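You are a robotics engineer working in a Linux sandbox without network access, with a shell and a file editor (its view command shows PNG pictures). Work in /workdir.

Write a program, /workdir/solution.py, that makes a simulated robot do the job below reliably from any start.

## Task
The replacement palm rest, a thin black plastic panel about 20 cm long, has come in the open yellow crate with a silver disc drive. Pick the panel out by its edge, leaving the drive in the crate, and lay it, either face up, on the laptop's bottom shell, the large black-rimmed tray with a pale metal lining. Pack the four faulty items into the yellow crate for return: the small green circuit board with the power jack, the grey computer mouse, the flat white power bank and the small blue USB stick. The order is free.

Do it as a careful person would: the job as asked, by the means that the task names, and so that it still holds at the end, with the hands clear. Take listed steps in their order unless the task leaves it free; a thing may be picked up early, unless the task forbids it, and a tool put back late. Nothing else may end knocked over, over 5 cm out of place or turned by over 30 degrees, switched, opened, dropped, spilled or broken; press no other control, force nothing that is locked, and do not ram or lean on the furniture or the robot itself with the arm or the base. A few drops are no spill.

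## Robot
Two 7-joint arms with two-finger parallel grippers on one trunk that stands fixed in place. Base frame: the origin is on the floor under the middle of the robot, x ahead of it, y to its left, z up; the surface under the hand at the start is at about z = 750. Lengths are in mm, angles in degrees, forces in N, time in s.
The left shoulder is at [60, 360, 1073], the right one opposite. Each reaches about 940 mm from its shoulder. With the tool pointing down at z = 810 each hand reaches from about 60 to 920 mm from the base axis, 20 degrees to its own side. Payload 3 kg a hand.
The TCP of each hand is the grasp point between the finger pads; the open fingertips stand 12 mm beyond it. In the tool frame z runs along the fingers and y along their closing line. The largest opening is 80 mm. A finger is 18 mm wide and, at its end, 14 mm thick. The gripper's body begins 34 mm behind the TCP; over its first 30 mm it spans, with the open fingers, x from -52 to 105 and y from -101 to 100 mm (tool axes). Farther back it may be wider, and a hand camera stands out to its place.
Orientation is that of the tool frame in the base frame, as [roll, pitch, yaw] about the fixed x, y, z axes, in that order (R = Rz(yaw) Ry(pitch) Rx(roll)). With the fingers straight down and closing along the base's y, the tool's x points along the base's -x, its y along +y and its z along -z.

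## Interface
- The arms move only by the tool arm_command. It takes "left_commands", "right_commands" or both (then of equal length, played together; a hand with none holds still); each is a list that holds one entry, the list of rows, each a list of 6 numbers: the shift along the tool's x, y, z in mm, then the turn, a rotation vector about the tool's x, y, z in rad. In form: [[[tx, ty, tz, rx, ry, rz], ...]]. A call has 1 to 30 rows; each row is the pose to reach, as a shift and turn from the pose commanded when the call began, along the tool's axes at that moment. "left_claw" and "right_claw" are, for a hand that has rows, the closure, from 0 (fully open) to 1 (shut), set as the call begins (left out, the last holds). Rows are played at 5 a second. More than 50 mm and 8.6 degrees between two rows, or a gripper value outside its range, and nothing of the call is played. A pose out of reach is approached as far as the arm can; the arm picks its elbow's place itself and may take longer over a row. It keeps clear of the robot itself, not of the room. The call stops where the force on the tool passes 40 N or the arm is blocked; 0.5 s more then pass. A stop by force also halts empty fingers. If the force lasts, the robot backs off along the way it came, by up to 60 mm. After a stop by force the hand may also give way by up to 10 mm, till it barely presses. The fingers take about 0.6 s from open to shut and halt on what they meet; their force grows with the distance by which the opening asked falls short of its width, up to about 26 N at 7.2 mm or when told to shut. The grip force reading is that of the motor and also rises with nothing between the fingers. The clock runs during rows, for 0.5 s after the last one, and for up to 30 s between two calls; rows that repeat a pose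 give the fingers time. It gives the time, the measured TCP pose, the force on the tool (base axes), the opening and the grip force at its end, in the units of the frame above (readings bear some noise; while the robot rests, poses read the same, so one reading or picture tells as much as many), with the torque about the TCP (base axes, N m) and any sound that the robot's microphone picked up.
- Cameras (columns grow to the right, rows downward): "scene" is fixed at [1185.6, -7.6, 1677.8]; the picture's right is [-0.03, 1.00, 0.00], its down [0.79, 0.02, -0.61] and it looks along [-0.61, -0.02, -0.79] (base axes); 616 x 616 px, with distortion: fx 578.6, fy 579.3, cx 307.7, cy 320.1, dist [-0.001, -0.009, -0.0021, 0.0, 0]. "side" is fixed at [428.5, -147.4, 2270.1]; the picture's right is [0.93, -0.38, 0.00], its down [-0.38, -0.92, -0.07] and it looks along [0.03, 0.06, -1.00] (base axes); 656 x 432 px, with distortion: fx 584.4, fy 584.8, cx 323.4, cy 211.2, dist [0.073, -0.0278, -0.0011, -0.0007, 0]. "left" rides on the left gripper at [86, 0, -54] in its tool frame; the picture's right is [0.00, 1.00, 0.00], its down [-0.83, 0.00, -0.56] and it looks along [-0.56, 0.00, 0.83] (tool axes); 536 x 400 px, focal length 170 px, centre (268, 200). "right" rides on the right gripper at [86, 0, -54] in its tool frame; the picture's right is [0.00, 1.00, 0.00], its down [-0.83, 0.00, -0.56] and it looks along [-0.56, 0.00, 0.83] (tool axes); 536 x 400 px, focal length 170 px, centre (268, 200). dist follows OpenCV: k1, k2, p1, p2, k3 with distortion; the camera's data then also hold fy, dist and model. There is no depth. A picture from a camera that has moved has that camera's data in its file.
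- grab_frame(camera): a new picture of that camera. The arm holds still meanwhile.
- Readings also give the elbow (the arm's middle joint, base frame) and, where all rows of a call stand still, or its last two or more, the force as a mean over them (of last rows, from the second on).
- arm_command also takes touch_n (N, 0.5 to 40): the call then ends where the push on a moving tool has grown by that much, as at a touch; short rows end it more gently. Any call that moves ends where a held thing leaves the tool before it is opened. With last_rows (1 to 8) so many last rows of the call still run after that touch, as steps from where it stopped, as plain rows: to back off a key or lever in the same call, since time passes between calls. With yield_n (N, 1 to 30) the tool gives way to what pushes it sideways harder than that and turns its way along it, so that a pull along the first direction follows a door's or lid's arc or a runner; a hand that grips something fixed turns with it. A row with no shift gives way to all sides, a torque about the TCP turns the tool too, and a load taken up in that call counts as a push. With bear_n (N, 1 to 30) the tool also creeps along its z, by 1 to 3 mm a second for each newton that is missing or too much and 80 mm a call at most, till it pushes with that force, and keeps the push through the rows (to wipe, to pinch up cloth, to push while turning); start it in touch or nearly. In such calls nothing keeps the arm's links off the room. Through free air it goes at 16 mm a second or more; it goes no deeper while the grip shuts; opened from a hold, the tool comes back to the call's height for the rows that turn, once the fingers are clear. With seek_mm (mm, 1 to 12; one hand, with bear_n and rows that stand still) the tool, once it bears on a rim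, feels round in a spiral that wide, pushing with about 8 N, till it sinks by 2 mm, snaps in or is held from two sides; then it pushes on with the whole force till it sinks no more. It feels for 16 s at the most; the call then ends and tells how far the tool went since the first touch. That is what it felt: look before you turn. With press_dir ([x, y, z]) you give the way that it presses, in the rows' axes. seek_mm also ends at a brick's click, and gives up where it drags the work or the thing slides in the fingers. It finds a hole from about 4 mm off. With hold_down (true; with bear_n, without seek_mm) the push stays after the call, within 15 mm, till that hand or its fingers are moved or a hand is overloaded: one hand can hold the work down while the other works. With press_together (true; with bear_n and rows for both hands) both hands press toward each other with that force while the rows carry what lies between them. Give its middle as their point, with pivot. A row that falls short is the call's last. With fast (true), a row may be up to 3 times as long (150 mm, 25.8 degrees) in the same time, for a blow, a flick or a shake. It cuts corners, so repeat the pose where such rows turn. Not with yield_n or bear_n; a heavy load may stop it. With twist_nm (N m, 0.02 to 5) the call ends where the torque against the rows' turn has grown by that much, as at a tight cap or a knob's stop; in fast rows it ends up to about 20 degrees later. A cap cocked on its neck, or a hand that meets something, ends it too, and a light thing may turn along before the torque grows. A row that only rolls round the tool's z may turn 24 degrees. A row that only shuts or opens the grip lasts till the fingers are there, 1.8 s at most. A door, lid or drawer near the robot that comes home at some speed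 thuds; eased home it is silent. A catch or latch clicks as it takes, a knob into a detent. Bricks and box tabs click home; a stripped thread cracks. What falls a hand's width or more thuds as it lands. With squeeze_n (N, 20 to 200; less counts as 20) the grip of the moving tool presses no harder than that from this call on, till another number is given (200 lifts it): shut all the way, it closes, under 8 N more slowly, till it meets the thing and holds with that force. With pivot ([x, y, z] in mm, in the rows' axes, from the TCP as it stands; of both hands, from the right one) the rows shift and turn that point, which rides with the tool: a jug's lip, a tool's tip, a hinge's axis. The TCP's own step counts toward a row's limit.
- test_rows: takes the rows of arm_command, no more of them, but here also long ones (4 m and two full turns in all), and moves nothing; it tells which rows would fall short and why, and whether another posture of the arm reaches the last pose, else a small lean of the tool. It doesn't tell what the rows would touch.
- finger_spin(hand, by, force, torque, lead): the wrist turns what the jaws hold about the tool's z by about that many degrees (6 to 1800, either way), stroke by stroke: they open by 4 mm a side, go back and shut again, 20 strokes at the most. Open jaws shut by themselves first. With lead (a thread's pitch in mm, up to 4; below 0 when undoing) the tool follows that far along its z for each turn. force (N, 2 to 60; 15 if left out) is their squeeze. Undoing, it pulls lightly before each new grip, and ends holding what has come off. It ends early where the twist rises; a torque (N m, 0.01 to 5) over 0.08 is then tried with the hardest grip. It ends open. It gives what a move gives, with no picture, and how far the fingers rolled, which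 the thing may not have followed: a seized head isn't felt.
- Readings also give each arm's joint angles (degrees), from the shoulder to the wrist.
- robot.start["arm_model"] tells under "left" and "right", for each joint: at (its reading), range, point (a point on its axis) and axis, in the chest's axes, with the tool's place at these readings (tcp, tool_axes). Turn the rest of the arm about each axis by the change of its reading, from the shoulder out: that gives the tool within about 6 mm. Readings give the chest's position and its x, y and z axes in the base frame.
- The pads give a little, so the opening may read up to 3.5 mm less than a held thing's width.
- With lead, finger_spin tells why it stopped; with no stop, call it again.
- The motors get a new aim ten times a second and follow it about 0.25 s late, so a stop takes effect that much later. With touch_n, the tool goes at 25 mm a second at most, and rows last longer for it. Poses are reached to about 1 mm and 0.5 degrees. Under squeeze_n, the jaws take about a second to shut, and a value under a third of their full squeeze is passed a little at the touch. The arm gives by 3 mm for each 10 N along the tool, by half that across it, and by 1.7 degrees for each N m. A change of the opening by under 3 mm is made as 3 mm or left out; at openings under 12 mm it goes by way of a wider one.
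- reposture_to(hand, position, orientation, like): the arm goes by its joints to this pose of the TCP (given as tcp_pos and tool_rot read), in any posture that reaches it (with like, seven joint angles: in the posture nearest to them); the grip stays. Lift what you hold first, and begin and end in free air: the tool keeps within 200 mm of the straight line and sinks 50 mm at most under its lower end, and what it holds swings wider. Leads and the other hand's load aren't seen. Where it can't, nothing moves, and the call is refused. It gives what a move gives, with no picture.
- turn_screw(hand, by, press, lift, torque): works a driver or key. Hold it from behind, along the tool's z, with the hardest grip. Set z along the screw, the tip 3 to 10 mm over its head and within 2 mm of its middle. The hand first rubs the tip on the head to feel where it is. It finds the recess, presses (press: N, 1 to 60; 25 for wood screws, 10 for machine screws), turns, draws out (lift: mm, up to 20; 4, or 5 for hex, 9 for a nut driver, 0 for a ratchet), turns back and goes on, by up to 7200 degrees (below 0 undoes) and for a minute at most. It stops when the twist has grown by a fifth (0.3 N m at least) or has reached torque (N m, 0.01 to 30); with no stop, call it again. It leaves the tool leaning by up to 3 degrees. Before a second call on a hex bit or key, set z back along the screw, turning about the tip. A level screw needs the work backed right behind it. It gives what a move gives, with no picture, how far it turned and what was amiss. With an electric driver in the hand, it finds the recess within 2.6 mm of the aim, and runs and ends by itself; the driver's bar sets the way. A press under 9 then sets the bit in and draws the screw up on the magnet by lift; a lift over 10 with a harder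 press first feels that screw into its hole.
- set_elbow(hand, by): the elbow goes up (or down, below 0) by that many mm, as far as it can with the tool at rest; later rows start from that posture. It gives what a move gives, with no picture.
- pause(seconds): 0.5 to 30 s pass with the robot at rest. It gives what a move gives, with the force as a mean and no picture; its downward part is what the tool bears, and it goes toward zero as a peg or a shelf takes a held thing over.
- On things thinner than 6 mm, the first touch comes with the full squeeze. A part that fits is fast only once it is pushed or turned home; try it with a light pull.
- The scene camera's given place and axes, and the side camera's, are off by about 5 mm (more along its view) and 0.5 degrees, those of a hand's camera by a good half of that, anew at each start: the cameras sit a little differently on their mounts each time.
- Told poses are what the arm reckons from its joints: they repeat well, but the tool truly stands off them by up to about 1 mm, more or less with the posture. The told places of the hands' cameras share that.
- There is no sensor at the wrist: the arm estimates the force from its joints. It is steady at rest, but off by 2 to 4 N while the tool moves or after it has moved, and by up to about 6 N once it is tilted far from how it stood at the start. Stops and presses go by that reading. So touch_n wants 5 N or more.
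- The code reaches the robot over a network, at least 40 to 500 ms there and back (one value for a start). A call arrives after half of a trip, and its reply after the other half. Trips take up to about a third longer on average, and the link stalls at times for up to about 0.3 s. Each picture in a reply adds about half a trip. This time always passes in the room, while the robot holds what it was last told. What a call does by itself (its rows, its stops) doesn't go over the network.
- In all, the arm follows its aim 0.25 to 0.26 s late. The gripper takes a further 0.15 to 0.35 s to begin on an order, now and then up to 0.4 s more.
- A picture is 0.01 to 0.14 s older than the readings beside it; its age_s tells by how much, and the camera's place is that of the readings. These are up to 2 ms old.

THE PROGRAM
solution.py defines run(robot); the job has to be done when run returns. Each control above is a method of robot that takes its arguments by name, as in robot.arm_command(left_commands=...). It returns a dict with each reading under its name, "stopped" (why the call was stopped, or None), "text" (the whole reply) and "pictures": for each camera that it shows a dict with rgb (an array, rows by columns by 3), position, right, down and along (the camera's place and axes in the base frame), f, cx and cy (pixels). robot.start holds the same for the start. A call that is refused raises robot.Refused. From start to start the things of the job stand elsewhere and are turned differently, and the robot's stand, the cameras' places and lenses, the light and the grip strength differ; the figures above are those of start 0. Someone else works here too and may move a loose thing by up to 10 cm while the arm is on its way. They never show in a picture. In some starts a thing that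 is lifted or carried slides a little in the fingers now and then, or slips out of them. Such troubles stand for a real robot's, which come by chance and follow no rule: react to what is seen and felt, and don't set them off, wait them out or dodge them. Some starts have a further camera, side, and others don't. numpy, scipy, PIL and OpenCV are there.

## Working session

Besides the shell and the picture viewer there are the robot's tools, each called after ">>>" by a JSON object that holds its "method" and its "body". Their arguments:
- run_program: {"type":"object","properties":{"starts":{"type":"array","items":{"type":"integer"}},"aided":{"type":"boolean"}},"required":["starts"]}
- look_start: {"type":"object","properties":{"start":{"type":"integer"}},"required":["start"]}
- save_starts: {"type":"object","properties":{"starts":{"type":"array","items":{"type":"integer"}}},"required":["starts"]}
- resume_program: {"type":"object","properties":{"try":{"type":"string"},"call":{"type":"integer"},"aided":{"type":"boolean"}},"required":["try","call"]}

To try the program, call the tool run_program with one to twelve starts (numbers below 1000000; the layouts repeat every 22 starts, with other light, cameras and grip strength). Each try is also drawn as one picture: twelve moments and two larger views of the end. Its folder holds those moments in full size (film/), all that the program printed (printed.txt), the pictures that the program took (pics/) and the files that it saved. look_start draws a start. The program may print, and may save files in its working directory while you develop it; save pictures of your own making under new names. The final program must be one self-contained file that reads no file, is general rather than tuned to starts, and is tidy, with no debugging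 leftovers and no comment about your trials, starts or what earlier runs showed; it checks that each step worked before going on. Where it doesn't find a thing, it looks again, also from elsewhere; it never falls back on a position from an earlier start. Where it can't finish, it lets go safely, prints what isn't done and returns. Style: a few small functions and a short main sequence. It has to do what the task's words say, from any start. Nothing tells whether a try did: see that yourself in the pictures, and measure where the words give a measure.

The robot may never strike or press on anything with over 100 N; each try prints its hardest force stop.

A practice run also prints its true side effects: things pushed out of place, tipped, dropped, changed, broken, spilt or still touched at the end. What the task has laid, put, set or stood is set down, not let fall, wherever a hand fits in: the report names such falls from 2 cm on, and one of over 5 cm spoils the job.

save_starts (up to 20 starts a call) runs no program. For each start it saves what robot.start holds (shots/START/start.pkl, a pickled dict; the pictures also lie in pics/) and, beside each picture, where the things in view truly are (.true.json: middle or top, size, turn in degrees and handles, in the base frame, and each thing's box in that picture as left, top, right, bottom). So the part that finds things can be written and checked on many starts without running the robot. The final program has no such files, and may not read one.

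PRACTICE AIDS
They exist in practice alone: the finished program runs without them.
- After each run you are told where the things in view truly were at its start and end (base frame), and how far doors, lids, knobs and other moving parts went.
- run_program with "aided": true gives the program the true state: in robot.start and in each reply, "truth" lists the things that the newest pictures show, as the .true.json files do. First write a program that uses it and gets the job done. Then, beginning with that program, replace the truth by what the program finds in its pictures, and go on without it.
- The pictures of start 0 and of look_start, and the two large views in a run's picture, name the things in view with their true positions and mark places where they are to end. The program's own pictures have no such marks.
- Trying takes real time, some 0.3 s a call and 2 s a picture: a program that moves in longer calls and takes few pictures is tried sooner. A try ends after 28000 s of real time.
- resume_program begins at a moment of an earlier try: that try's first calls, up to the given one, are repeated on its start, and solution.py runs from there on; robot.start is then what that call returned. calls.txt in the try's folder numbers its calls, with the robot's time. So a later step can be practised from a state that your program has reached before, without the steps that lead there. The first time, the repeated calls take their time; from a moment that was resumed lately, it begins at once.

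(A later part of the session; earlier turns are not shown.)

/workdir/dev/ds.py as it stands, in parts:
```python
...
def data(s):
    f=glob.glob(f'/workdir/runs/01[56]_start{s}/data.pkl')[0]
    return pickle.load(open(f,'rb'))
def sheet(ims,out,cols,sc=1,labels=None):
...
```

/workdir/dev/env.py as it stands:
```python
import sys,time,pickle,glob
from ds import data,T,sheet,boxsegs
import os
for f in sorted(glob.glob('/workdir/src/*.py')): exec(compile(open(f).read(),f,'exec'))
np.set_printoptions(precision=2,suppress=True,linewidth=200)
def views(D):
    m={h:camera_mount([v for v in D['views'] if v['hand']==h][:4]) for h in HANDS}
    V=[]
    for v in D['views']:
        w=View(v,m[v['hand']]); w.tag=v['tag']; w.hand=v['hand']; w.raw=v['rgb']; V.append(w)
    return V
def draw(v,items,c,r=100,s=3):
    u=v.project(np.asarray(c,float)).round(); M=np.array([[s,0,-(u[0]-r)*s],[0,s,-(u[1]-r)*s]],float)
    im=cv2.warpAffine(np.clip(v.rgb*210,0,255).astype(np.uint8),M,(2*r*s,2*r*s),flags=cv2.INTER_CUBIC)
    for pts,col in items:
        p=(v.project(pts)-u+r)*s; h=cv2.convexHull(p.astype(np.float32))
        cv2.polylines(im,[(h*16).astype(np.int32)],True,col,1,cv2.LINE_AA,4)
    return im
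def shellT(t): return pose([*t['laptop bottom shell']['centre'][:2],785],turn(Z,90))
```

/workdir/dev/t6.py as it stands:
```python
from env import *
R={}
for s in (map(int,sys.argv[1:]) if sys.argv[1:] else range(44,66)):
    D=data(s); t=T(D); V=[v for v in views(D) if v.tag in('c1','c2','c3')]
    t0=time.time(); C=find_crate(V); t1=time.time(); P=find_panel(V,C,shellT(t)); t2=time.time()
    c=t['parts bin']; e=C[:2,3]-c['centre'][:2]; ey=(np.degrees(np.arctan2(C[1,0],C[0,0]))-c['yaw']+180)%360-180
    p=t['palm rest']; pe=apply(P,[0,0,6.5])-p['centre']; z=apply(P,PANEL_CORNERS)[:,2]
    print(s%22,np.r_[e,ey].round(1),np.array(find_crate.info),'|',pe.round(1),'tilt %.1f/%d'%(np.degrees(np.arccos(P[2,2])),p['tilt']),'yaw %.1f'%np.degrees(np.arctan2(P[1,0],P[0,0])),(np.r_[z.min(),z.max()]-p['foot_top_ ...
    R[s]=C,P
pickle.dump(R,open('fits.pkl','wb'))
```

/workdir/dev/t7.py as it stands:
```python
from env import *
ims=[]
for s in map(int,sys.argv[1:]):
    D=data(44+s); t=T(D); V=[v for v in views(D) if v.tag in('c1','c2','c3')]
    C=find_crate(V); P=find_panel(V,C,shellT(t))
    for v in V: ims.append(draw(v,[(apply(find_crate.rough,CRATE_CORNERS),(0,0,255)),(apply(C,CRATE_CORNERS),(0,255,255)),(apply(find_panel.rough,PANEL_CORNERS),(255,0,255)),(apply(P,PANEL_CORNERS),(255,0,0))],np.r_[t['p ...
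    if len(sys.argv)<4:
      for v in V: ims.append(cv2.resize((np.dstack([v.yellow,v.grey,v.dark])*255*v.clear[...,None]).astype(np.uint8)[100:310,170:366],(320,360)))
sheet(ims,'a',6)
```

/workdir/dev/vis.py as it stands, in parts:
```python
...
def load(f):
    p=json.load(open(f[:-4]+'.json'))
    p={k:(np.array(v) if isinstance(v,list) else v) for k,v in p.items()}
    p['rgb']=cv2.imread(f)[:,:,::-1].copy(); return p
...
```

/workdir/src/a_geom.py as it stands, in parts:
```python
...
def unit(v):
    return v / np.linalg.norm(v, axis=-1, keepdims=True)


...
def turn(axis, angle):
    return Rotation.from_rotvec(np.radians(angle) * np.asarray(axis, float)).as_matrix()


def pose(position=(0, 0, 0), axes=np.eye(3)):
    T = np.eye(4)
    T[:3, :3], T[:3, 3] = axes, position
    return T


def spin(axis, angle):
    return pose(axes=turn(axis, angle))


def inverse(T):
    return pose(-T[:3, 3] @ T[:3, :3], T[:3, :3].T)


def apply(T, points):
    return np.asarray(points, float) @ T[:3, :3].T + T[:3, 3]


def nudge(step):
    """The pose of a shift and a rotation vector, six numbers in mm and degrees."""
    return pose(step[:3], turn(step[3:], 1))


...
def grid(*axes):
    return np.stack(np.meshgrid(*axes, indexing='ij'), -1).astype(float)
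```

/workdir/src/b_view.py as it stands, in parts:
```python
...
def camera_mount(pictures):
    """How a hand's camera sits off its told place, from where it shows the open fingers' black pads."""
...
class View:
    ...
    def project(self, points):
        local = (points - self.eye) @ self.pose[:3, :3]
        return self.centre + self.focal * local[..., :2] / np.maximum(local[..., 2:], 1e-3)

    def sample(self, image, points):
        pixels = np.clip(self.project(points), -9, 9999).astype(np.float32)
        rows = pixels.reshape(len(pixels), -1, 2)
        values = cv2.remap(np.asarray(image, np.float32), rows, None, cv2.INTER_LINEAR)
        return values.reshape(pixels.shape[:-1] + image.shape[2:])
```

```bash
cd /workdir && cat > src/c_find.py <<'E'

# ---------------------------------------------------------------- finding the crate and the panel

# Crate axes: x across, y toward the back wall, origin under its middle on the bench.
CRATE_X, CRATE_Y, CRATE_RIM, CRATE_FRONT, CRATE_FLOOR = 75.0, 117.5, 125.0, 74.0, 4.0
CRATE_CORNERS = np.vstack([grid([-71.5, 71.5], [-115, 115], [0]).reshape(-1, 3),
                           grid([-73.5, 73.5], [-116.3, 116.3], [CRATE_RIM]).reshape(-1, 3)])
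# Panel axes: origin in the middle of the plain face; the other face has lips along -x and +y.
PANEL_X, PANEL_Y, PANEL_THICK, PANEL_LIP = 88.5, 101.3, 9.0, 13.0
PANEL_OUTLINE = np.array([[PANEL_X, -PANEL_Y], [PANEL_X, PANEL_Y], [-46, PANEL_Y], [-PANEL_X, 70], [-PANEL_X, -PANEL_Y]])
PANEL_CORNERS = np.vstack([np.c_[PANEL_OUTLINE, [0] * 5], np.c_[PANEL_OUTLINE, [PANEL_THICK] + [PANEL_LIP] * 4]])
PANEL_LIP_EDGES = np.array([[[85, 94.5, 12], [-45, 94.5, 12]], [[-77.5, 30, 12], [-77.5, -100, 12]]])


def border(start, end, outward, count, width=0):
    """Points along an edge, each with the way out of the body and the width of a strip of other colour inside it."""
    return np.c_[np.linspace(start, end, count), np.tile([*unit(np.array(outward, float)), width], (count, 1))]


def crate_depth(crate, view):
    """For each pixel, the depth at which its ray first meets a wall of the crate."""
    start, rays = apply(inverse(crate), view.eye), view.rays @ crate[:3, :3]
    depth = np.full(rays.shape[:2], 1e4)
    for axis, place, top in ((0, -CRATE_X, CRATE_RIM), (0, CRATE_X, CRATE_RIM), (1, CRATE_Y, CRATE_RIM), (1, -CRATE_Y, CRATE_FRONT)):
        far = (place - start[axis]) / (rays[..., axis] + 1e-9)
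        hit = start + far[..., None] * rays
        meets = (far > 0) & (abs(hit[..., 1 - axis]) < (CRATE_Y, CRATE_X)[axis]) & (abs(hit[..., 2] - top / 2) < top / 2)
        depth = np.where(meets, np.minimum(far, depth), depth)
    return depth


def border_scores(views, layers, borders, places, turns, reach):
    """For many poses, how well a body's colour lies just inside its borders and the background just outside."""
    axes = turns.as_matrix().transpose(0, 2, 1)
    inner, outer = (places[:, None] + (borders[:, :3] + borders[:, 3:6] * step) @ axes for step in (-reach - borders[:, 6:], reach))
    scores = 0
    for view, layer in zip(views, layers):
        body, gap, depth = view.sample(layer, inner).transpose(2, 0, 1)
        seen = (inner - view.eye) @ view.pose[:3, 2] < depth
        scores = scores + (seen * (body * view.sample(layer[..., 1], outer) - gap)).mean(1) / len(views)
    return scores


def likely_poses(views, layers, borders, places, turns, spread, tribes=6):
    """Breed the best of many guessed poses, in several tribes; gives each tribe's best, the very best first."""
    random, layers = np.random.default_rng(0), [np.float32(layer) for layer in layers]
    for scale in np.geomspace(1, 0.12, 12):
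        scores = border_scores(views, layers, borders, places, turns, 2 + 22 * scale).reshape(tribes, -1)
        best = np.argsort(-scores)[:, :int(5 + 20 * scale)] + np.arange(tribes)[:, None] * scores.shape[1]
        found = [pose(places[i], turns[i].as_matrix()) for i in best[np.argsort(-scores.max(1)), 0]]
        parents = best[:, np.arange(250) % best.shape[1]].ravel()
        steps = random.normal(size=(tribes, 250, 6)) * spread * scale
        steps[:, :best.shape[1]] = 0
        steps = steps.reshape(-1, 6)
        places, turns = places[parents] + steps[:, :3], Rotation.from_rotvec(steps[:, 3:], degrees=True) * turns[parents]
    likely_poses.info = scores.max(1)
    return found


def silhouette(view, corners):
    """The edges that bound a convex body in a view, as pairs of corners."""
    hull = cv2.convexHull(view.project(corners).astype(np.float32), returnPoints=False)[:, 0]
    return np.c_[hull, np.roll(hull, -1)]


def edge_steps(view, image, ends, reach):
    """Along straight edges: points, their normals in the picture, and how far off and how strongly the image changes."""
    share = (np.arange(14)[:, None] + 0.5) / 14
    points = (ends[:, :1] * (1 - share) + ends[:, 1:] * share).reshape(-1, 3)
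    side = np.repeat(view.project(ends[:, 1]) - view.project(ends[:, 0]), 14, 0)
    normals = unit(side @ [[0, -1], [1, 0]] + 1e-9)
    steps = np.arange(-reach - 1, reach + 1.1, 0.25)
    probes = (view.project(points)[:, None] + steps[:, None] * normals[:, None]).astype(np.float32)
    values = cv2.remap(image, probes, None, cv2.INTER_LINEAR)
    change = np.linalg.norm(values[:, 8:, 1:] - values[:, :-8, 1:], axis=2)
    peak = np.maximum(change - 0.7 * change.max(1, keepdims=True), 0) + 1e-9
    strength = np.clip(change.max(1) / 0.2 - 0.3, 0, 1) * (values[..., 0].min(1) > 0.9)
    return points, normals, peak @ steps[4:-4] / peak.sum(1), strength * np.minimum(np.linalg.norm(side, axis=1) / 70, 1)


def fit_edges(views, images, depths, edges, T, free):
    """Move a body until its edges lie on those in the images; gives the pose and how much edge then fits per view."""
    moves = np.eye(6)[free]
    for reach in (4, 3, 2, 2, 1.5, 1.5):
        slopes, gaps, weights, nudged = [], [], [], [T @ nudge(move) @ inverse(T) for move in moves]
        for view, image, depth in zip(views, images, depths):
            points, normals, gap, strength = edge_steps(view, image, apply(T, edges(view, T)), reach)
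            shifts = view.project(np.array([apply(N, points) for N in nudged])) - view.project(points)
            slopes.append((shifts * normals).sum(2).T)
            gaps.append(gap)
            weights.append(strength * ((points - view.eye) @ view.pose[:3, 2] < view.sample(depth, points)))
        slope, gap, weight = map(np.concatenate, (slopes, gaps, weights))
        weight = weight / (1 + (gap / reach) ** 2) ** 2
        T = T @ nudge(np.linalg.solve(slope.T * weight @ slope + 0.05 * np.eye(len(free)), slope.T * weight @ gap) @ moves)
    return T, weight.sum() / len(views)


def crate_edges(view, T):
    ends = CRATE_CORNERS[silhouette(view, apply(T, CRATE_CORNERS))]
    front_top = np.all((ends[..., 1] < 0) & (ends[..., 2] > 0), 1)
    ends[front_top] *= [0.8, 1, CRATE_FRONT / CRATE_RIM]
    return ends


def panel_edges(view, T):
    ends = PANEL_CORNERS[silhouette(view, apply(T, PANEL_CORNERS))]
    facing = unit(apply(inverse(T), view.eye))[2] > 0.4
    return np.vstack([ends, PANEL_LIP_EDGES]) if facing else ends


def find_crate(views):
    """The crate's pose, or None: the open box whose outline parts yellow from the background in all views."""
    borders = [border([-50, 116, 125], [50, 116, 125], Y + Z, 6), border([-50, 115, 0], [50, 115, 0], Y - Z, 4),
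               border([-50, -115, 74], [50, -115, 74], Z - Y, 6), border([-50, -115, 0], [50, -115, 0], -Y - Z, 4)]
    for s in (-1, 1):
        borders += [border([73 * s, -95, 125], [73 * s, 95, 125], s * X + Z, 9), border([72 * s, -95, 0], [72 * s, 95, 0], s * X - Z, 5),
                    border([72 * s, 115, 25], [72 * s, 115, 100], s * X + Y, 3), border([72 * s, -115, 20], [72 * s, -115, 55], s * X - Y, 2)]
    layers = [np.dstack([view.yellow * view.clear, ~(view.yellow | view.framed) * view.clear, 1e4 * view.clear]) for view in views]
    random = np.random.default_rng(0)
    places = random.uniform([200, -400, TABLE], [750, 400, TABLE], (9000, 3))
    turns = Rotation.from_euler('z', random.uniform(0, 360, 9000), degrees=True)
    guesses = likely_poses(views, layers, np.vstack(borders), places, turns, [14, 14, 0, 0, 0, 10])
    images = [np.dstack([view.clear, 1.5 * np.clip((view.rgb[..., 1] - view.rgb[..., 2]) / view.light.clip(0.1), 0, 0.6)]) for view in views]
    depths = [1e4 * cv2.erode(np.float32(~view.framed), np.ones((5, 5))) for view in views]
    fits = [fit_edges(views, images, depths, crate_edges, guess @ spin(Z, half), [0, 1, 5]) for guess in guesses[:3] for half in (0, 180)]
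    find_crate.info = likely_poses.info.max(), fits[0][1], fits[1][1], np.argmax([f[1] for f in fits])
    find_crate.rough = guesses[0]
    return max(fits, key=lambda fit: fit[1])[0]


def find_panel(views, crate, shell):
    """The panel's pose, or None: the thin plate whose outline parts black from the background in all views."""
    borders = np.vstack([border([88, -82, 5], [88, 82, 5], X, 9), border([-70, -101, 5], [70, -101, 5], -Y, 8),
                         border([-40, 101, 5], [70, 101, 5], Y, 7, 7), border([-88, -82, 5], [-88, 60, 5], -X, 8, 10),
                         border([-75, 80, 5], [-58, 92, 5], Y - X, 2, 8)])
    depths = [np.float32(crate_depth(crate, view)) for view in views]
    layers = [np.dstack([(0.4 * view.framed + 0.6 * view.dark) * view.clear, ~view.framed * (1 - 0.4 * view.grey) * view.clear, depth])
              for view, depth in zip(views, depths)]
    random = np.random.default_rng(0)
    places = random.uniform(crate[:3, 3] + [-170, -170, 50], crate[:3, 3] + [170, 170, 140], (18000, 3))
    guesses = likely_poses(views, layers, borders, places, Rotation.random(18000, random_state=0), [12, 12, 12, 9, 9, 9])
    images = [np.dstack([view.clear, np.sqrt(view.rgb)]) for view in views]
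    twins = [guesses[0] @ pose(5 * Z) @ spin(Z, yaw) @ spin(X, flip) @ pose(-5 * Z) for yaw in (0, 90, 180, 270) for flip in (0, 180)]
    fits = [fit_edges(views, images, depths, panel_edges, guess, range(6)) for guess in twins + guesses[1:]]
    find_panel.info = likely_poses.info.max(), np.array(sorted(f[1] for f in fits))[::-1][:3], np.argmax([f[1] for f in fits])
    find_panel.rough = guesses[0]
    return max(fits, key=lambda fit: fit[1])[0]

E
cd dev; python t6.py
```

```text
0 [ 0.8 -0.1 -0.6] [ 0.05 27.22 17.77  2.  ] | [ 0.6 -0.1  0.1] tilt 1.0/0 yaw -0.2 [-2.1  0.8] 0.64 [62.79 36.82 36.77] 0 0.7 0.8
1 [-0.6  0.1  0.6] [ 0.34 28.74 20.04  4.  ] | [-0.4  0.1 -1. ] tilt 48.8/48 yaw 10.1 [ 6.4 -4.4] 0.48 [42.95 29.61 29.48] 1 0.6 0.8
2 [-1.  -1.4  0.3] [ 0.15 23.18 17.01  0.  ] | [-0.8 -1.2  2.4] tilt 1.6/0 yaw -0.1 [-1.  3.] 0.70 [56.43 56.41 36.09] 8 0.7 0.8
3 [-0.8  1.7  0.3] [ 0.09 26.15 19.17  0.  ] | [ 5.3  1.5 -3.5] tilt 4.3/0 yaw 2.5 [-12.5   3.9] 0.52 [40.15 34.33 33.1 ] 5 0.7 0.8
4 [ 2.   0.2 -0.2] [ 0.18 26.38 16.91  2.  ] | [ 0.9 -0.2 -0.3] tilt 1.5/0 yaw -0.2 [-3.6  0.4] 0.66 [61.82 61.81 61.77] 0 0.7 0.8
5 [-3.3  2.9  0.6] [ 0.06 19.8  14.16  2.  ] | [-0.4  0.4 -1.8] tilt 1.1/0 yaw 0.0 [-4.4 -1.4] 0.67 [59.64 59.25 38.45] 8 0.7 0.8
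6 [ 0.6 -0.2 -0.6] [-0.05 19.37 10.33  2.  ] | [-0.3 -0.1 -0.2] tilt 1.2/0 yaw -0.2 [-3.1  0.1] 0.62 [64.04 64.02 37.8 ] 8 0.7 0.8
7 [ 0.6  3.  -0.6] [ 0.11 19.02 12.61  0.  ] | [-0.9 -0.1  0.4] tilt 0.6/0 yaw 0.1 [-1.2  0.1] 0.67 [64.95 64.93 64.92] 0 0.7 0.8
8 [-2.9  0.6  0.9] [ 0.08 16.77 12.74  2.  ] | [-0.1 -0.3 -0.3] tilt 1.3/0 yaw -0.1 [-3.1  0.5] 0.70 [59.56 59.46 36.23] 0 0.7 0.9
9 [-247.6  616.   134.7] [-0.01  0.49  0.49  1.  ] | [-337.8  512.1 -127.9] tilt 104.3/0 yaw -45.0 [-239.3  -28.2] 0.11 [3.34 3.3  3.23] 3 0.7 0.8
10 [-2.   0.  -0.7] [ 0.28 33.37 24.16  0.  ] | [272.8   1.    6.9] tilt 78.2/84 yaw -135.0 [-20.1  23.7] 0.15 [22.54 20.7  17.43] 10 0.7 0.8
11 [-0.9  0.4 -0.2] [ 0.22 29.29 18.56  4.  ] | [ 3.5 33.3 -8.1] tilt 87.3/54 yaw -0.8 [-31.   14.8] 0.23 [18.6  12.53 10.07] 12 0.7 0.9
12 [-4.6  0.8 -0.1] [ 0.3  29.64 22.5   4.  ] | [ 3.3 35.1 -4.6] tilt 87.5/62 yaw -1.8 [-25.2  16.1] 0.13 [14.35 13.93 10.96] 8 0.7 0.8
13 [-4.5 -2.3 -0.6] [0. 0. 0. 2.] | [-0.8 -1.5  0.6] tilt 0.7/0 yaw -0.3 [-1.3  1.4] 0.68 [57.74 57.73 57.69] 9 0.7 0.8
14 [-0.9 -0.2  0. ] [ 0.03 20.3  14.88  4.  ] | [-0.3  0.1 -0.1] tilt 0.7/0 yaw -0.2 [-2.  -0.3] 0.73 [64.05 64.03 41.73] 0 0.7 0.9
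15 [ 2.1 -0.3  0. ] [ 0.29 31.98 21.08  0.  ] | [-3.3 -0.1  2.1] tilt 58.5/63 yaw -0.4 [ 4.6 -2. ] 0.34 [27.52 26.36 25.94] 8 0.7 0.8
16 [ 1.2  0.9 -0.2] [ 0.28 28.97 16.9   0.  ] | [ 2.3  0.8 -2.3] tilt 64.3/63 yaw 12.9 [-2.9 -0.8] 0.36 [32.38 31.98 25.12] 4 0.7 0.8
17 [-2.1  1.1  0.2] [ 0.05 22.46 15.93  2.  ] | [-2.2  0.9 -1.1] tilt 0.9/0 yaw 0.1 [-3.2 -0.7] 0.71 [61.38 61.36 61.31] 8 0.7 0.8
18 [-2.2  0.4 -0.1] [ 0.05 19.08 12.92  0.  ] | [-0.1 -0.8  1.8] tilt 0.3/0 yaw -0.2 [0.6 2.1] 0.59 [54.85 31.17 31.07] 0 0.7 0.8
19 [-0.3  0.6 -0.1] [ 0.24 26.32 16.22  4.  ] | [  4.3  20.3 -14.5] tilt 71.8/67 yaw 81.0 [-29.5  -1.1] 0.23 [23.64 23.61 21.55] 4 0.7 0.8
20 [389.8  98.9 -60.6] [-0.05  1.08  1.04  5.  ] | [299.1 -39.4 -55.8] tilt 49.2/0 yaw 5.9 [-123.4    9.3] 0.15 [17.78 13.95 12.97] 12 0.7 0.7
21 [-0.8  0.3 -0.3] [ 0.06 19.53  9.57  4.  ] | [-1.7  0.3 -0.4] tilt 0.3/0 yaw -0.0 [-1.5 -0.5] 0.63 [64.21 64.2  38.82] 8 0.7 0.7
```

```bash
cd /workdir/dev && python - <<'E'
from env import *
M=pickle.load(open('mounts.pkl','rb'))
for s in range(44,66):
    D=data(s); print(s%22,*[np.r_[camera_mount([v for v in D['views'] if v['hand']==h][:4])[[0,1,2,5]],M[s][h]].round(1) for h in HANDS])
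E
python t7.py 12 13 20 11
```

```text
0 [ 1.4  3.6 -2.  -0.1  1.7  3.7 -1.2 -0.1 -0.1  0.1] [ 2.1  1.8 -5.1  0.2  1.8  1.6 -4.5  0.2  0.3  0. ]
1 [ 0.2  1.5  5.2 -0.5  0.1  1.1  5.7 -0.  -0.  -0.4] [ 2.6  2.4  1.2  0.2  2.9  2.8  1.  -0.3 -0.1  0.2]
2 [ 0.9 -1.7 -3.3 -0.1  0.6 -0.3 -3.2  0.4  0.2 -0.2] [-0.7  0.5 -7.3 -0.3 -1.3  0.2 -6.5  0.4 -0.1 -0.2]
3 [-1.2  3.6  2.3 -0.3 -1.1  6.3  1.9 -0.1  0.  -0.2] [ 2.   0.5 -5.1 -0.1  1.7  1.7 -5.9 -0.  -0.2 -0. ]
4 [ 2.7 -0.2  1.9 -0.4  2.6 -0.4  1.9  0.   0.  -0.4] [ 3.3  1.1 -0.9  0.3  2.   1.4 -1.4  0.   0.4  0.2]
5 [-0.9  1.2 -8.  -0.  -1.6 -0.7 -7.1 -0.4  0.1  0. ] [-0.6  2.6 -0.2  0.  -1.9  2.7 -1.2 -0.1  0.3  0. ]
6 [-1.8 -1.2  4.6 -0.3 -2.2 -1.7  5.2 -0.1  0.2 -0.3] [-1.8 -0.7  2.3 -0.1 -2.1 -1.3  1.  -0.4 -0.  -0.2]
7 [ 1.4  1.7 -6.5 -0.1  2.4  3.9 -8.7  0.3 -0.1 -0.1] [-1.3  3.2 -2.2  0.  -1.4  3.1 -2.   0.   0.1  0.1]
8 [-2.3 -0.3  3.4 -0.1 -2.5 -0.4  4.8  0.2  0.  -0. ] [-0.2  3.7 -0.8 -0.  -0.2  3.7 -0.9 -0.3 -0.1 -0.1]
9 [-1.7 -1.5  2.1 -0.3 -0.5 -0.4  1.3  0.1 -0.5 -0.1] [ 1.   0.7 -3.9 -0.2  0.5  0.1 -3.7 -0.1  0.1 -0.2]
10 [ 4.1  2.7 -3.3 -0.1  4.1  2.5 -5.4 -0.2  0.  -0. ] [-1.5 -0.2 -1.   0.3 -1.6  2.2 -4.1  0.2  0.1  0.1]
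11 [ 0.8  0.2 -1.8 -0.3  0.7 -0.7 -0.3 -0.1 -0.3 -0.2] [ 0.   0.4 -5.2 -0.1 -0.5  0.1 -4.7  0.2  0.1 -0.1]
12 [ 3.1 -2.5 -0.6 -0.2  1.  -1.8  2.2 -0.   0.1 -0.1] [ 0.2 -0.9  2.  -0.1 -0.5 -1.4  0.7  0.3  0.1 -0. ]
13 [-1.  -0.7  4.4  0.1 -1.1 -0.5  4.3  0.2  0.2 -0.1] [-0.6  0.6  0.3  0.1 -1.5  0.1 -0.6  0.2  0.1 -0.1]
14 [ 2.9 -3.3 -0.6 -0.1  2.5 -4.7  0.1 -0.2 -0.   0. ] [-0.4  1.3  3.9  0.3 -0.9  1.4  3.8 -0.1  0.1  0.2]
15 [ 1.7 -0.6  2.  -0.   1.  -2.5  2.9  0.1  0.1  0.1] [-1.8 -2.1  8.1  0.2 -2.9 -2.9 10.3  0.1  0.1  0. ]
16 [ 3.3 -3.1 -2.3 -0.   3.  -3.3 -1.3 -0.1 -0.1  0. ] [-1.3 -0.2  2.4  0.  -1.1 -0.6  2.9 -0.  -0.2  0.1]
17 [ 0.3 -1.8 -4.5 -0.1  0.2 -2.6 -4.1 -0.3 -0.1  0.2] [ 4.3  1.2 -4.6  0.2  4.   1.2 -5.1 -0.2 -0.   0.1]
18 [ 1.2 -0.   3.   0.3  0.1 -0.5  3.1  0.1  0.5  0.4] [-3.1 -2.3  8.3  0.  -4.6 -2.3  8.1  0.3  0.  -0.1]
19 [-3.  -1.4  2.9 -0.1 -2.1 -1.4  3.9 -0.1 -0.2 -0.1] [ 0.   0.3  1.7  0.5  0.9 -0.   1.8 -0.3 -0.1  0.4]
20 [-0.3 -0.3 -0.9 -0.1 -0.3  0.   0.4  0.1 -0.1  0. ] [-0.4  2.6 -2.8  0.1 -2.   1.8 -0.9  0.1  0.2  0.1]
21 [ 2.6  0.6 -6.4 -0.2  2.2  0.2 -7.6 -0.1 -0.1 -0. ] [ 1.8 -2.   0.   0.3  1.6 -2.2  0.1 -0.1  0.2  0.2]
```

View /workdir/v/a.png

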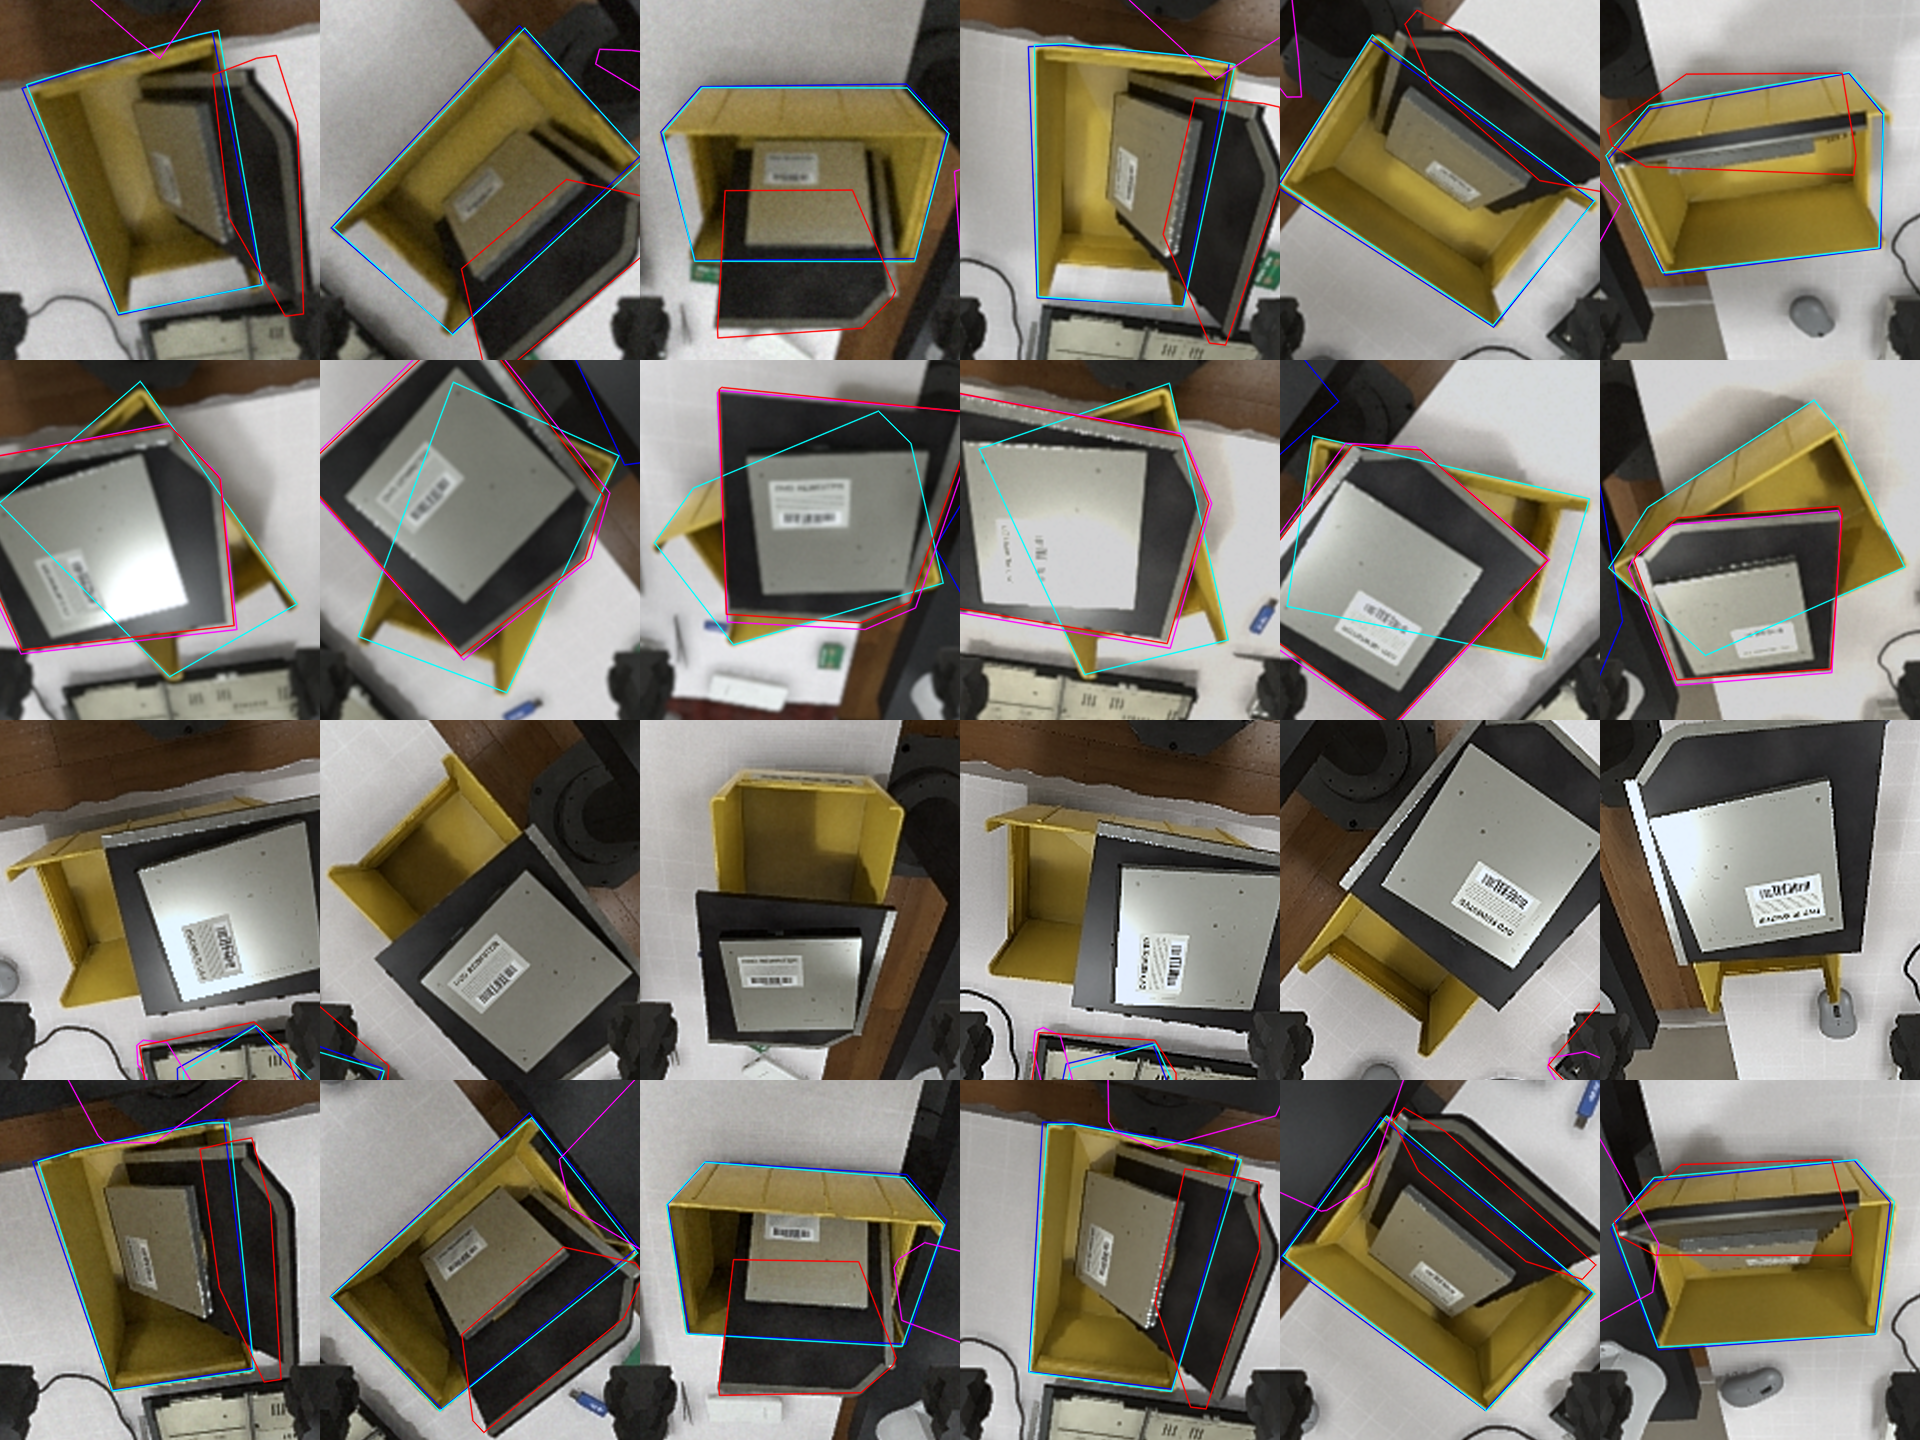

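```bash
cd /workdir/dev && cat > t8.py <<'E'
from env import *
S={};F=[]
for s in range(44,66):
    D=data(s); t=T(D); V=[v for v in views(D) if v.tag in('c1','c2','c3')]
    c=t['parts bin']; C=pose([*c['centre'][:2],750],turn(Z,c['yaw']))
    for k,v in enumerate(V):
        im=np.dstack([v.clear,1.5*np.clip((v.rgb[...,1]-v.rgb[...,2])/v.light.clip(.1),0,.6)]); ok=cv2.erode(1.0-v.framed,np.ones((5,5)))
        for e in crate_edges(v,C):
            p,n,g,w=edge_steps(v,im,apply(C,e[None]),5); w=w*v.sample(ok,p)
            if w.sum()>4:
                d=np.median(g[w>.3*w.max()])*np.median((p-v.eye)@v.pose[:3,2])/170
                S.setdefault(tuple(sorted(map(tuple,e.round().tolist()))),[]).append(d)
                if abs(e[0,2]-74)<1:
                    r=unit((apply(inverse(C),v.eye)-e.mean(0))[1:]); F.append([-r[1],r[0],d])
for k,a in sorted(S.items()): print(k,len(a),np.percentile(a,[10,50,90]))
F=np.array(F); print(np.linalg.lstsq(F[:,:2],F[:,2],rcond=None)[0]); print(F[np.argsort(F[:,1])][::3].T)
ims=[]
for s,i in((63,3),(59,9),(64,3),(63,9),(59,3),(54,9)):
    D=data(s); t=T(D); v=views(D)[i]; c=t['parts bin']; C=pose([*c['centre'][:2],750],turn(Z,c['yaw']))
    ims.append(draw(v,[(apply(C,[[-70,-116,74],[70,-116,74],[70,-116,0],[-70,-116,0]]),(255,0,0))],apply(C,[0,-110,80]),60,5))
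sheet(ims,'a',3)
E
python t8.py
```

```text
((-74.0, -116.0, 125.0), (-74.0, 116.0, 125.0)) 64 [-1.59  0.7   3.36]
((-74.0, -116.0, 125.0), (-72.0, -115.0, 0.0)) 13 [-4.35 -2.38 -0.89]
((-74.0, 116.0, 125.0), (-72.0, 115.0, 0.0)) 11 [-2.7  -1.31  0.51]
((-74.0, 116.0, 125.0), (74.0, 116.0, 125.0)) 80 [-1.79  0.06  1.94]
((-72.0, -115.0, 0.0), (-72.0, 115.0, 0.0)) 9 [-2.53  0.07  1.22]
((-72.0, -115.0, 0.0), (72.0, -115.0, 0.0)) 11 [-10.17  -4.61   3.09]
((-72.0, 115.0, 0.0), (72.0, 115.0, 0.0)) 12 [-1.95 -0.19  3.78]
((-59.0, -116.0, 74.0), (59.0, -116.0, 74.0)) 84 [-5.73 -3.14 -0.76]
((72.0, -115.0, 0.0), (72.0, 115.0, 0.0)) 12 [-2.08  0.41  1.65]
((72.0, -115.0, 0.0), (74.0, -116.0, 125.0)) 15 [-4.36 -2.46 -0.45]
((72.0, 115.0, 0.0), (74.0, 116.0, 125.0)) 12 [-3.35 -1.93 -0.83]
((74.0, -116.0, 125.0), (74.0, 116.0, 125.0)) 77 [-2.06 -0.38  1.83]
[-0.03 -8.19]
[[-1.   -1.   -1.   -0.98 -0.98 -0.98 -0.97 -0.96 -0.96 -0.95 -0.94 -0.93 -0.92 -0.92 -0.91 -0.91 -0.9  -0.9  -0.89 -0.86 -0.85 -0.83 -0.83 -0.81 -0.79 -0.78 -0.72 -0.71]
 [ 0.    0.04  0.1   0.2   0.21  0.21  0.23  0.27  0.28  0.3   0.35  0.36  0.38  0.4   0.41  0.42  0.43  0.44  0.45  0.5   0.52  0.55  0.56  0.59  0.61  0.62  0.7   0.7 ]
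 [-1.23 -1.01 -0.9   0.96 -2.71  1.42 -3.77 -2.75 -1.97 -3.29 -4.98 -6.27 -3.12 -3.84 -4.79 -5.06 -1.56 -3.44 -1.75 -2.99 -5.97 -6.41 -2.19 -4.38 -3.7  -2.77 -5.76 -5.67]]
```

View /workdir/v/a.png

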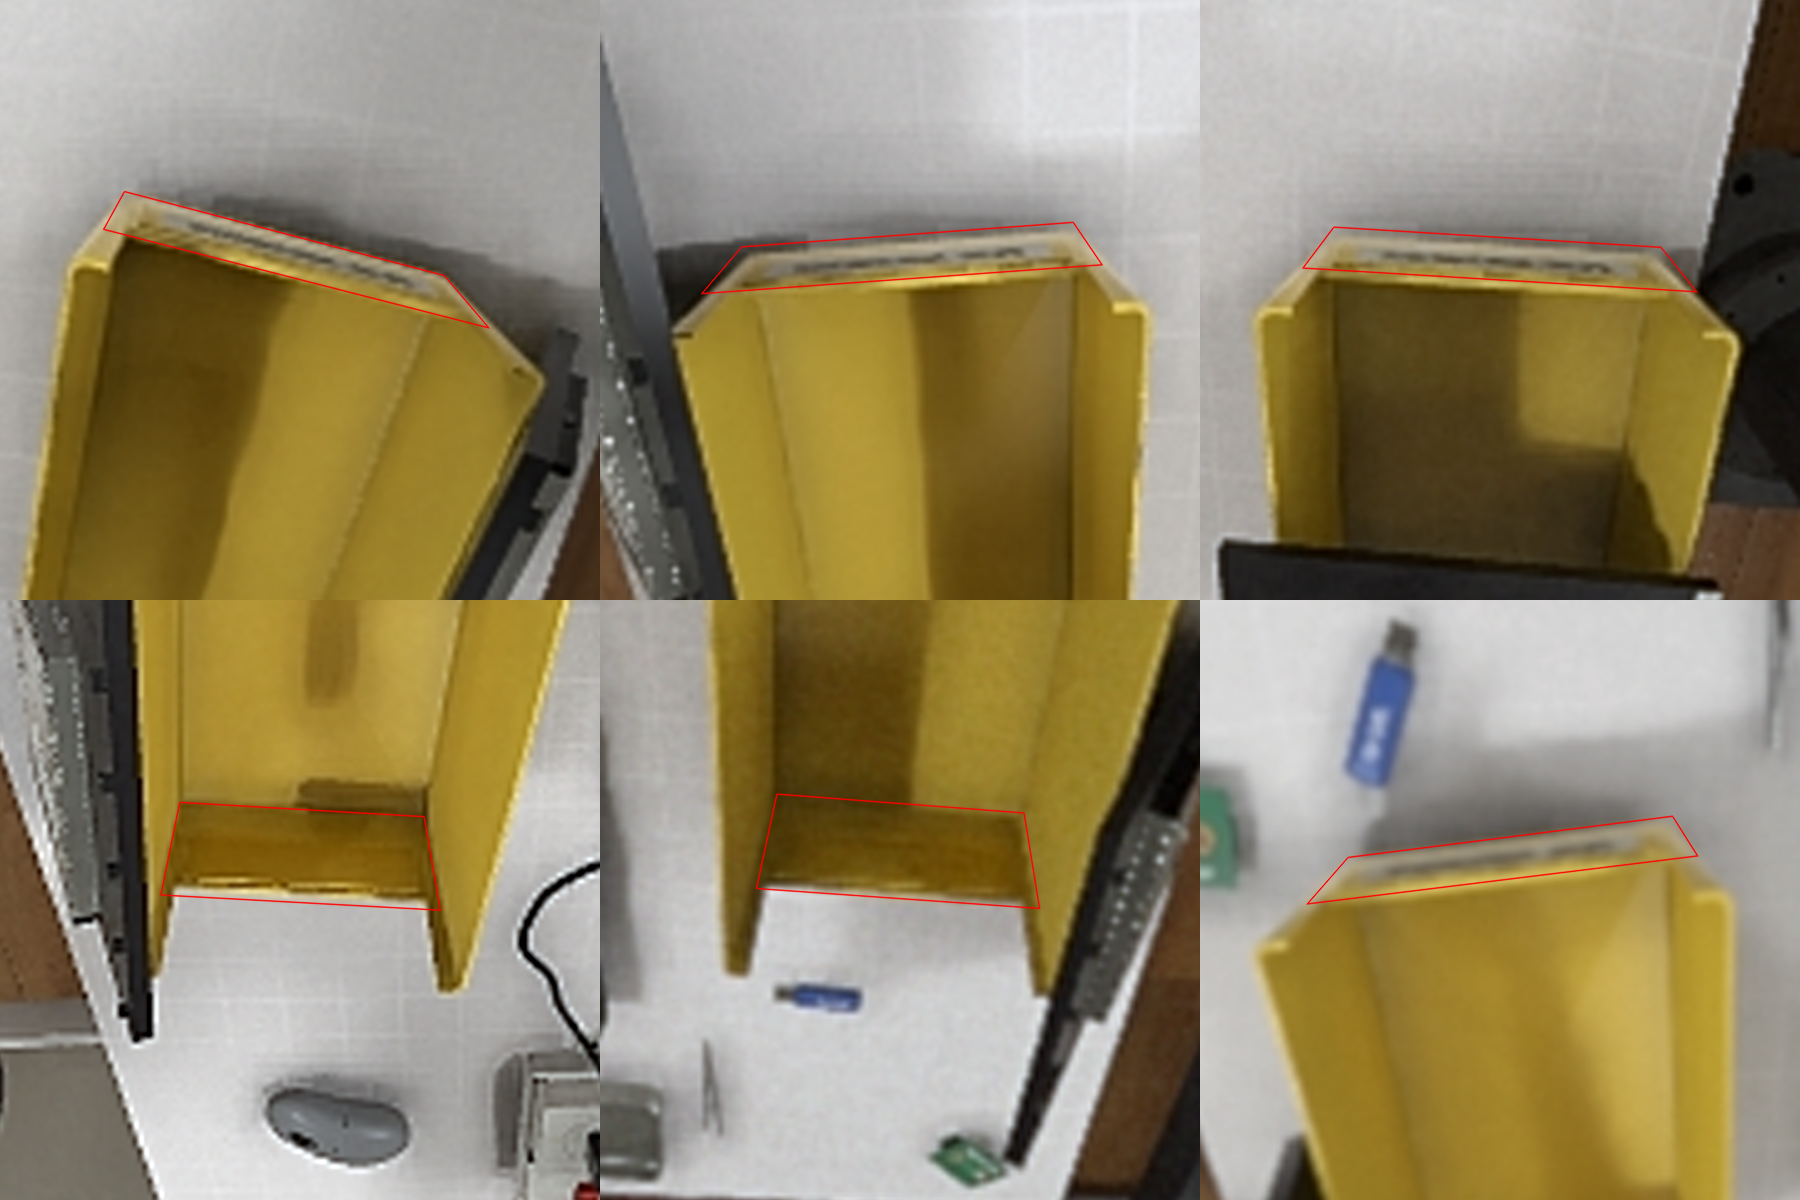

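```bash
cd /workdir && python - <<'E'
s=open('src/c_find.py').read()
s=s.replace("75.0, 117.5, 125.0, 74.0, 4.0","75.0, 117.5, 125.0, 66.0, 4.0")
s=s.replace("""    front_top = np.all((ends[..., 1] < 0) & (ends[..., 2] > 0), 1)
    ends[front_top] *= [0.8, 1, CRATE_FRONT / CRATE_RIM]
    return ends
""","""    in_front = np.all(ends[..., 1] < 0, 1)
    ends[in_front & np.all(ends[..., 2] > 0, 1)] *= [0.8, 1, CRATE_FRONT / CRATE_RIM]
    return ends[~in_front | np.any(ends[..., 2] > 0, 1)]
""")
s=s.replace("border([-50, -115, 74], [50, -115, 74], Z - Y, 6), border([-50, -115, 0], [50, -115, 0], -Y - Z, 4)]","border([-50, -115, 66], [50, -115, 66], Z - Y, 6)]")
s=s.replace("""        body, gap, depth = view.sample(layer, inner).transpose(2, 0, 1)
        seen = (inner - view.eye) @ view.pose[:3, 2] < depth
        scores = scores + (seen * (body * view.sample(layer[..., 1], outer) - gap)).mean(1) / len(views)
    return scores
""","""        body, _, gap, depth = view.sample(layer, inner).transpose(2, 0, 1)
        seen = (inner - view.eye) @ view.pose[:3, 2] < depth
        scores = scores + (seen * (body * view.sample(layer[..., 1], outer) - gap)).mean(1) / len(views)
    lowest = (places[:, 2:] + axes[..., 2] @ borders[:, :3].T).min(1)
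    return scores - 0.01 * np.maximum(TABLE - 2 - lowest, 0)
""")
s=s.replace("""np.dstack([view.yellow * view.clear, ~(view.yellow | view.framed) * view.clear, 1e4 * view.clear])""","""np.dstack([view.yellow, ~(view.yellow | view.dark), 0.3 * ~(view.yellow | view.framed), 1e4 * view.clear]) * view.clear[..., None]""")
s=s.replace("""np.dstack([(0.4 * view.framed + 0.6 * view.dark) * view.clear, ~view.framed * (1 - 0.4 * view.grey) * view.clear, depth])""","""np.dstack([0.4 * view.framed + 0.6 * view.dark, ~view.framed, 0.5 * ~(view.framed | view.grey), depth]) * view.clear[..., None]""")
s=s.replace("""    random = np.random.default_rng(0)
    places = random.uniform(crate[:3, 3] + [-170, -170, 50], crate[:3, 3] + [170, 170, 140], (18000, 3))
    guesses = likely_poses(views, layers, borders, places, Rotation.random(18000, random_state=0), [12, 12, 12, 9, 9, 9])
""","""    guesses = likely_poses(views, layers, borders, *resting_poses(crate, 18000), [8, 8, 6, 5, 5, 7])
""")
s=s.replace('''def find_panel(''','''def resting_poses(crate, count):
    """Random poses of the panel: lying on the crate's rim, or standing on an edge and leaning on a wall."""
    random = np.random.default_rng(0)
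    flat = random.random(count) < 0.15
    tilt, quarter = np.where(flat, 0, random.uniform(35, 90, count)), random.integers(4, size=count)
    yaw = np.where(flat, random.uniform(0, 360, count), 90 * random.integers(4, size=count) + random.normal(0, 12, count))
    turns = Rotation.from_euler('ZXZ', np.c_[yaw, tilt, 90 * quarter], degrees=True)
    turns = turns * Rotation.from_euler('x', 180 * random.integers(2, size=count), degrees=True)
    height = np.where(flat, CRATE_RIM + 2, np.where(quarter % 2, PANEL_X, PANEL_Y) * np.sin(np.radians(tilt)) + 4)
    places = np.c_[random.uniform(-140, 140, count), random.uniform(-160, 160, count), height]
    return apply(crate, places), Rotation.from_matrix(crate[:3, :3]) * turns


def find_panel(''')
open('src/c_find.py','w').write(s)
E
cd dev; python t6.py
```

```text
0 [ 0.6  0.1 -0.6] [ 0.23 27.35 16.75  0.  ] | [ 0.6 -0.1  0.2] tilt 1.0/0 yaw -0.2 [-2.1  0.8] 0.77 [62.78 62.77 62.73] 9 0.7 0.9
1 [-0.8  0.   0.6] [ 0.38 27.42 20.06  4.  ] | [-0.3  0.2 -1. ] tilt 48.8/48 yaw 10.1 [ 6.5 -4.6] 0.56 [42.92 29.56 26.08] 1 0.7 0.9
2 [ 0.1 -0.9  0.1] [ 0.28 23.01 15.91  0.  ] | [-0.8 -1.2  2.4] tilt 1.5/0 yaw -0.1 [-0.8  2.9] 0.78 [56.44 56.41 56.41] 0 0.7 0.9
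3 [-0.9  0.6  0.3] [ 0.29 27.77 19.81  4.  ] | [-1.9  1.6 -1.5] tilt 1.1/0 yaw 0.1 [-4.1 -2. ] 0.75 [53.69 53.65 53.64] 8 0.6 0.9
4 [ 2.   0.1 -0.2] [ 0.28 25.74 15.92  2.  ] | [ 0.9 -0.2 -0.3] tilt 1.5/0 yaw -0.2 [-3.6  0.4] 0.74 [61.84 61.8  61.8 ] 10 0.7 0.9
5 [-1.5 -0.3  0.8] [ 0.2  19.12 14.25  2.  ] | [-0.4  0.3 -1.8] tilt 1.1/0 yaw 0.0 [-4.5 -1.4] 0.74 [59.83 59.74 59.65] 0 0.7 0.8
6 [ 0.5 -0.2 -0.6] [ 0.13 19.3  10.34  0.  ] | [-0.3 -0.1 -0.2] tilt 1.2/0 yaw -0.2 [-3.1  0.1] 0.78 [64.03 64.02 64.02] 8 0.8 0.9
7 [ 0.2  0.5 -0.5] [ 0.21 18.39 12.32  4.  ] | [-0.9 -0.1  0.4] tilt 0.6/0 yaw 0.1 [-1.2  0.1] 0.74 [64.94 64.91 38.44] 0 0.8 0.9
8 [-0.7 -2.   1. ] [ 0.21 16.1  12.74  4.  ] | [-0.1 -0.3 -0.3] tilt 1.3/0 yaw -0.1 [-3.1  0.5] 0.75 [59.5  59.49 36.18] 8 0.7 0.9
9 [-0.6  1.3  0.1] [ 0.11 21.69 12.9   2.  ] | [-1.1  0.3 -0.3] tilt 0.3/0 yaw 0.2 [-1.4 -0.2] 0.84 [63.08 63.06 63.05] 11 0.7 1.0
10 [-2.   0.6 -0.7] [ 0.42 36.84 23.25  4.  ] | [ 1.   0.  -3.7] tilt 84.9/84 yaw 20.2 [-3.9 -3.6] 0.26 [21.05 17.77 16.81] 10 0.8 0.9
11 [-0.7  0.3 -0.2] [ 0.3  28.19 18.58  2.  ] | [ 9.7  3.  -0.7] tilt 55.7/54 yaw 1.1 [-1.1 -0.2] 0.31 [41.6  35.53 29.56] 4 0.8 0.9
12 [-1.7  1.  -0.1] [ 0.36 31.3  19.88  2.  ] | [ 3.6 10.7  3.2] tilt 65.4/62 yaw 7.6 [-4.7 11.1] 0.29 [25.89 21.51 20.83] 0 0.7 0.9
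13 [-2.2 -1.6 -0.2] [ 0.16 19.15 15.07  2.  ] | [-0.9 -1.5  0.6] tilt 0.7/0 yaw -0.3 [-1.3  1.5] 0.79 [57.63 57.51 35.15] 0 0.8 1.0
14 [-0.5  0.1 -0. ] [ 0.21 22.5  14.89  4.  ] | [-0.3  0.1 -0.1] tilt 0.7/0 yaw -0.1 [-2.  -0.3] 0.82 [64.08 64.07 64.05] 8 0.8 1.0
15 [2.1 0.7 0. ] [ 0.39 34.06 19.98  0.  ] | [-7.9  4.2 -6.7] tilt 59.9/63 yaw 89.2 [-16.4   1.7] 0.43 [28.14 28.07 27.87] 2 0.8 0.9
16 [ 1.3  0.6 -0.3] [ 0.37 32.3  15.8   4.  ] | [ 2.4  0.8 -2.2] tilt 64.4/63 yaw 12.9 [-2.9 -0.5] 0.57 [32.45 29.53 25.06] 5 0.7 1.0
17 [-2.1  1.1  0.2] [ 0.21 22.55 14.05  0.  ] | [-2.2  0.9 -1.2] tilt 0.9/0 yaw 0.1 [-3.3 -0.9] 0.81 [61.58 61.42 61.29] 9 0.7 0.9
18 [-0.  -0.9  0.4] [ 0.21 21.75 12.97  4.  ] | [-0.1 -0.8  1.8] tilt 0.3/0 yaw -0.1 [0.5 2.1] 0.71 [54.88 54.78 54.76] 9 0.7 0.9
19 [-0.4 -0.3 -0.1] [ 0.32 27.95 14.    4.  ] | [-1.7  0.4 -0.2] tilt 66.8/67 yaw -9.2 [-0.2 -1.4] 0.51 [31.13 26.49 25.42] 10 0.7 0.9
20 [ 0.3 -0.3  0.5] [ 0.13 17.93 12.33  4.  ] | [-0.4 -0.2  0.4] tilt 0.8/0 yaw 0.1 [-1.6  0.4] 0.80 [64.6  64.6  40.81] 0 0.7 0.9
21 [-0.8  0.3 -0.2] [ 0.19 19.71  9.47  4.  ] | [-1.7  0.3 -0.5] tilt 0.3/0 yaw -0.0 [-1.5 -0.5] 0.76 [64.24 64.22 64.21] 9 0.7 0.9
```

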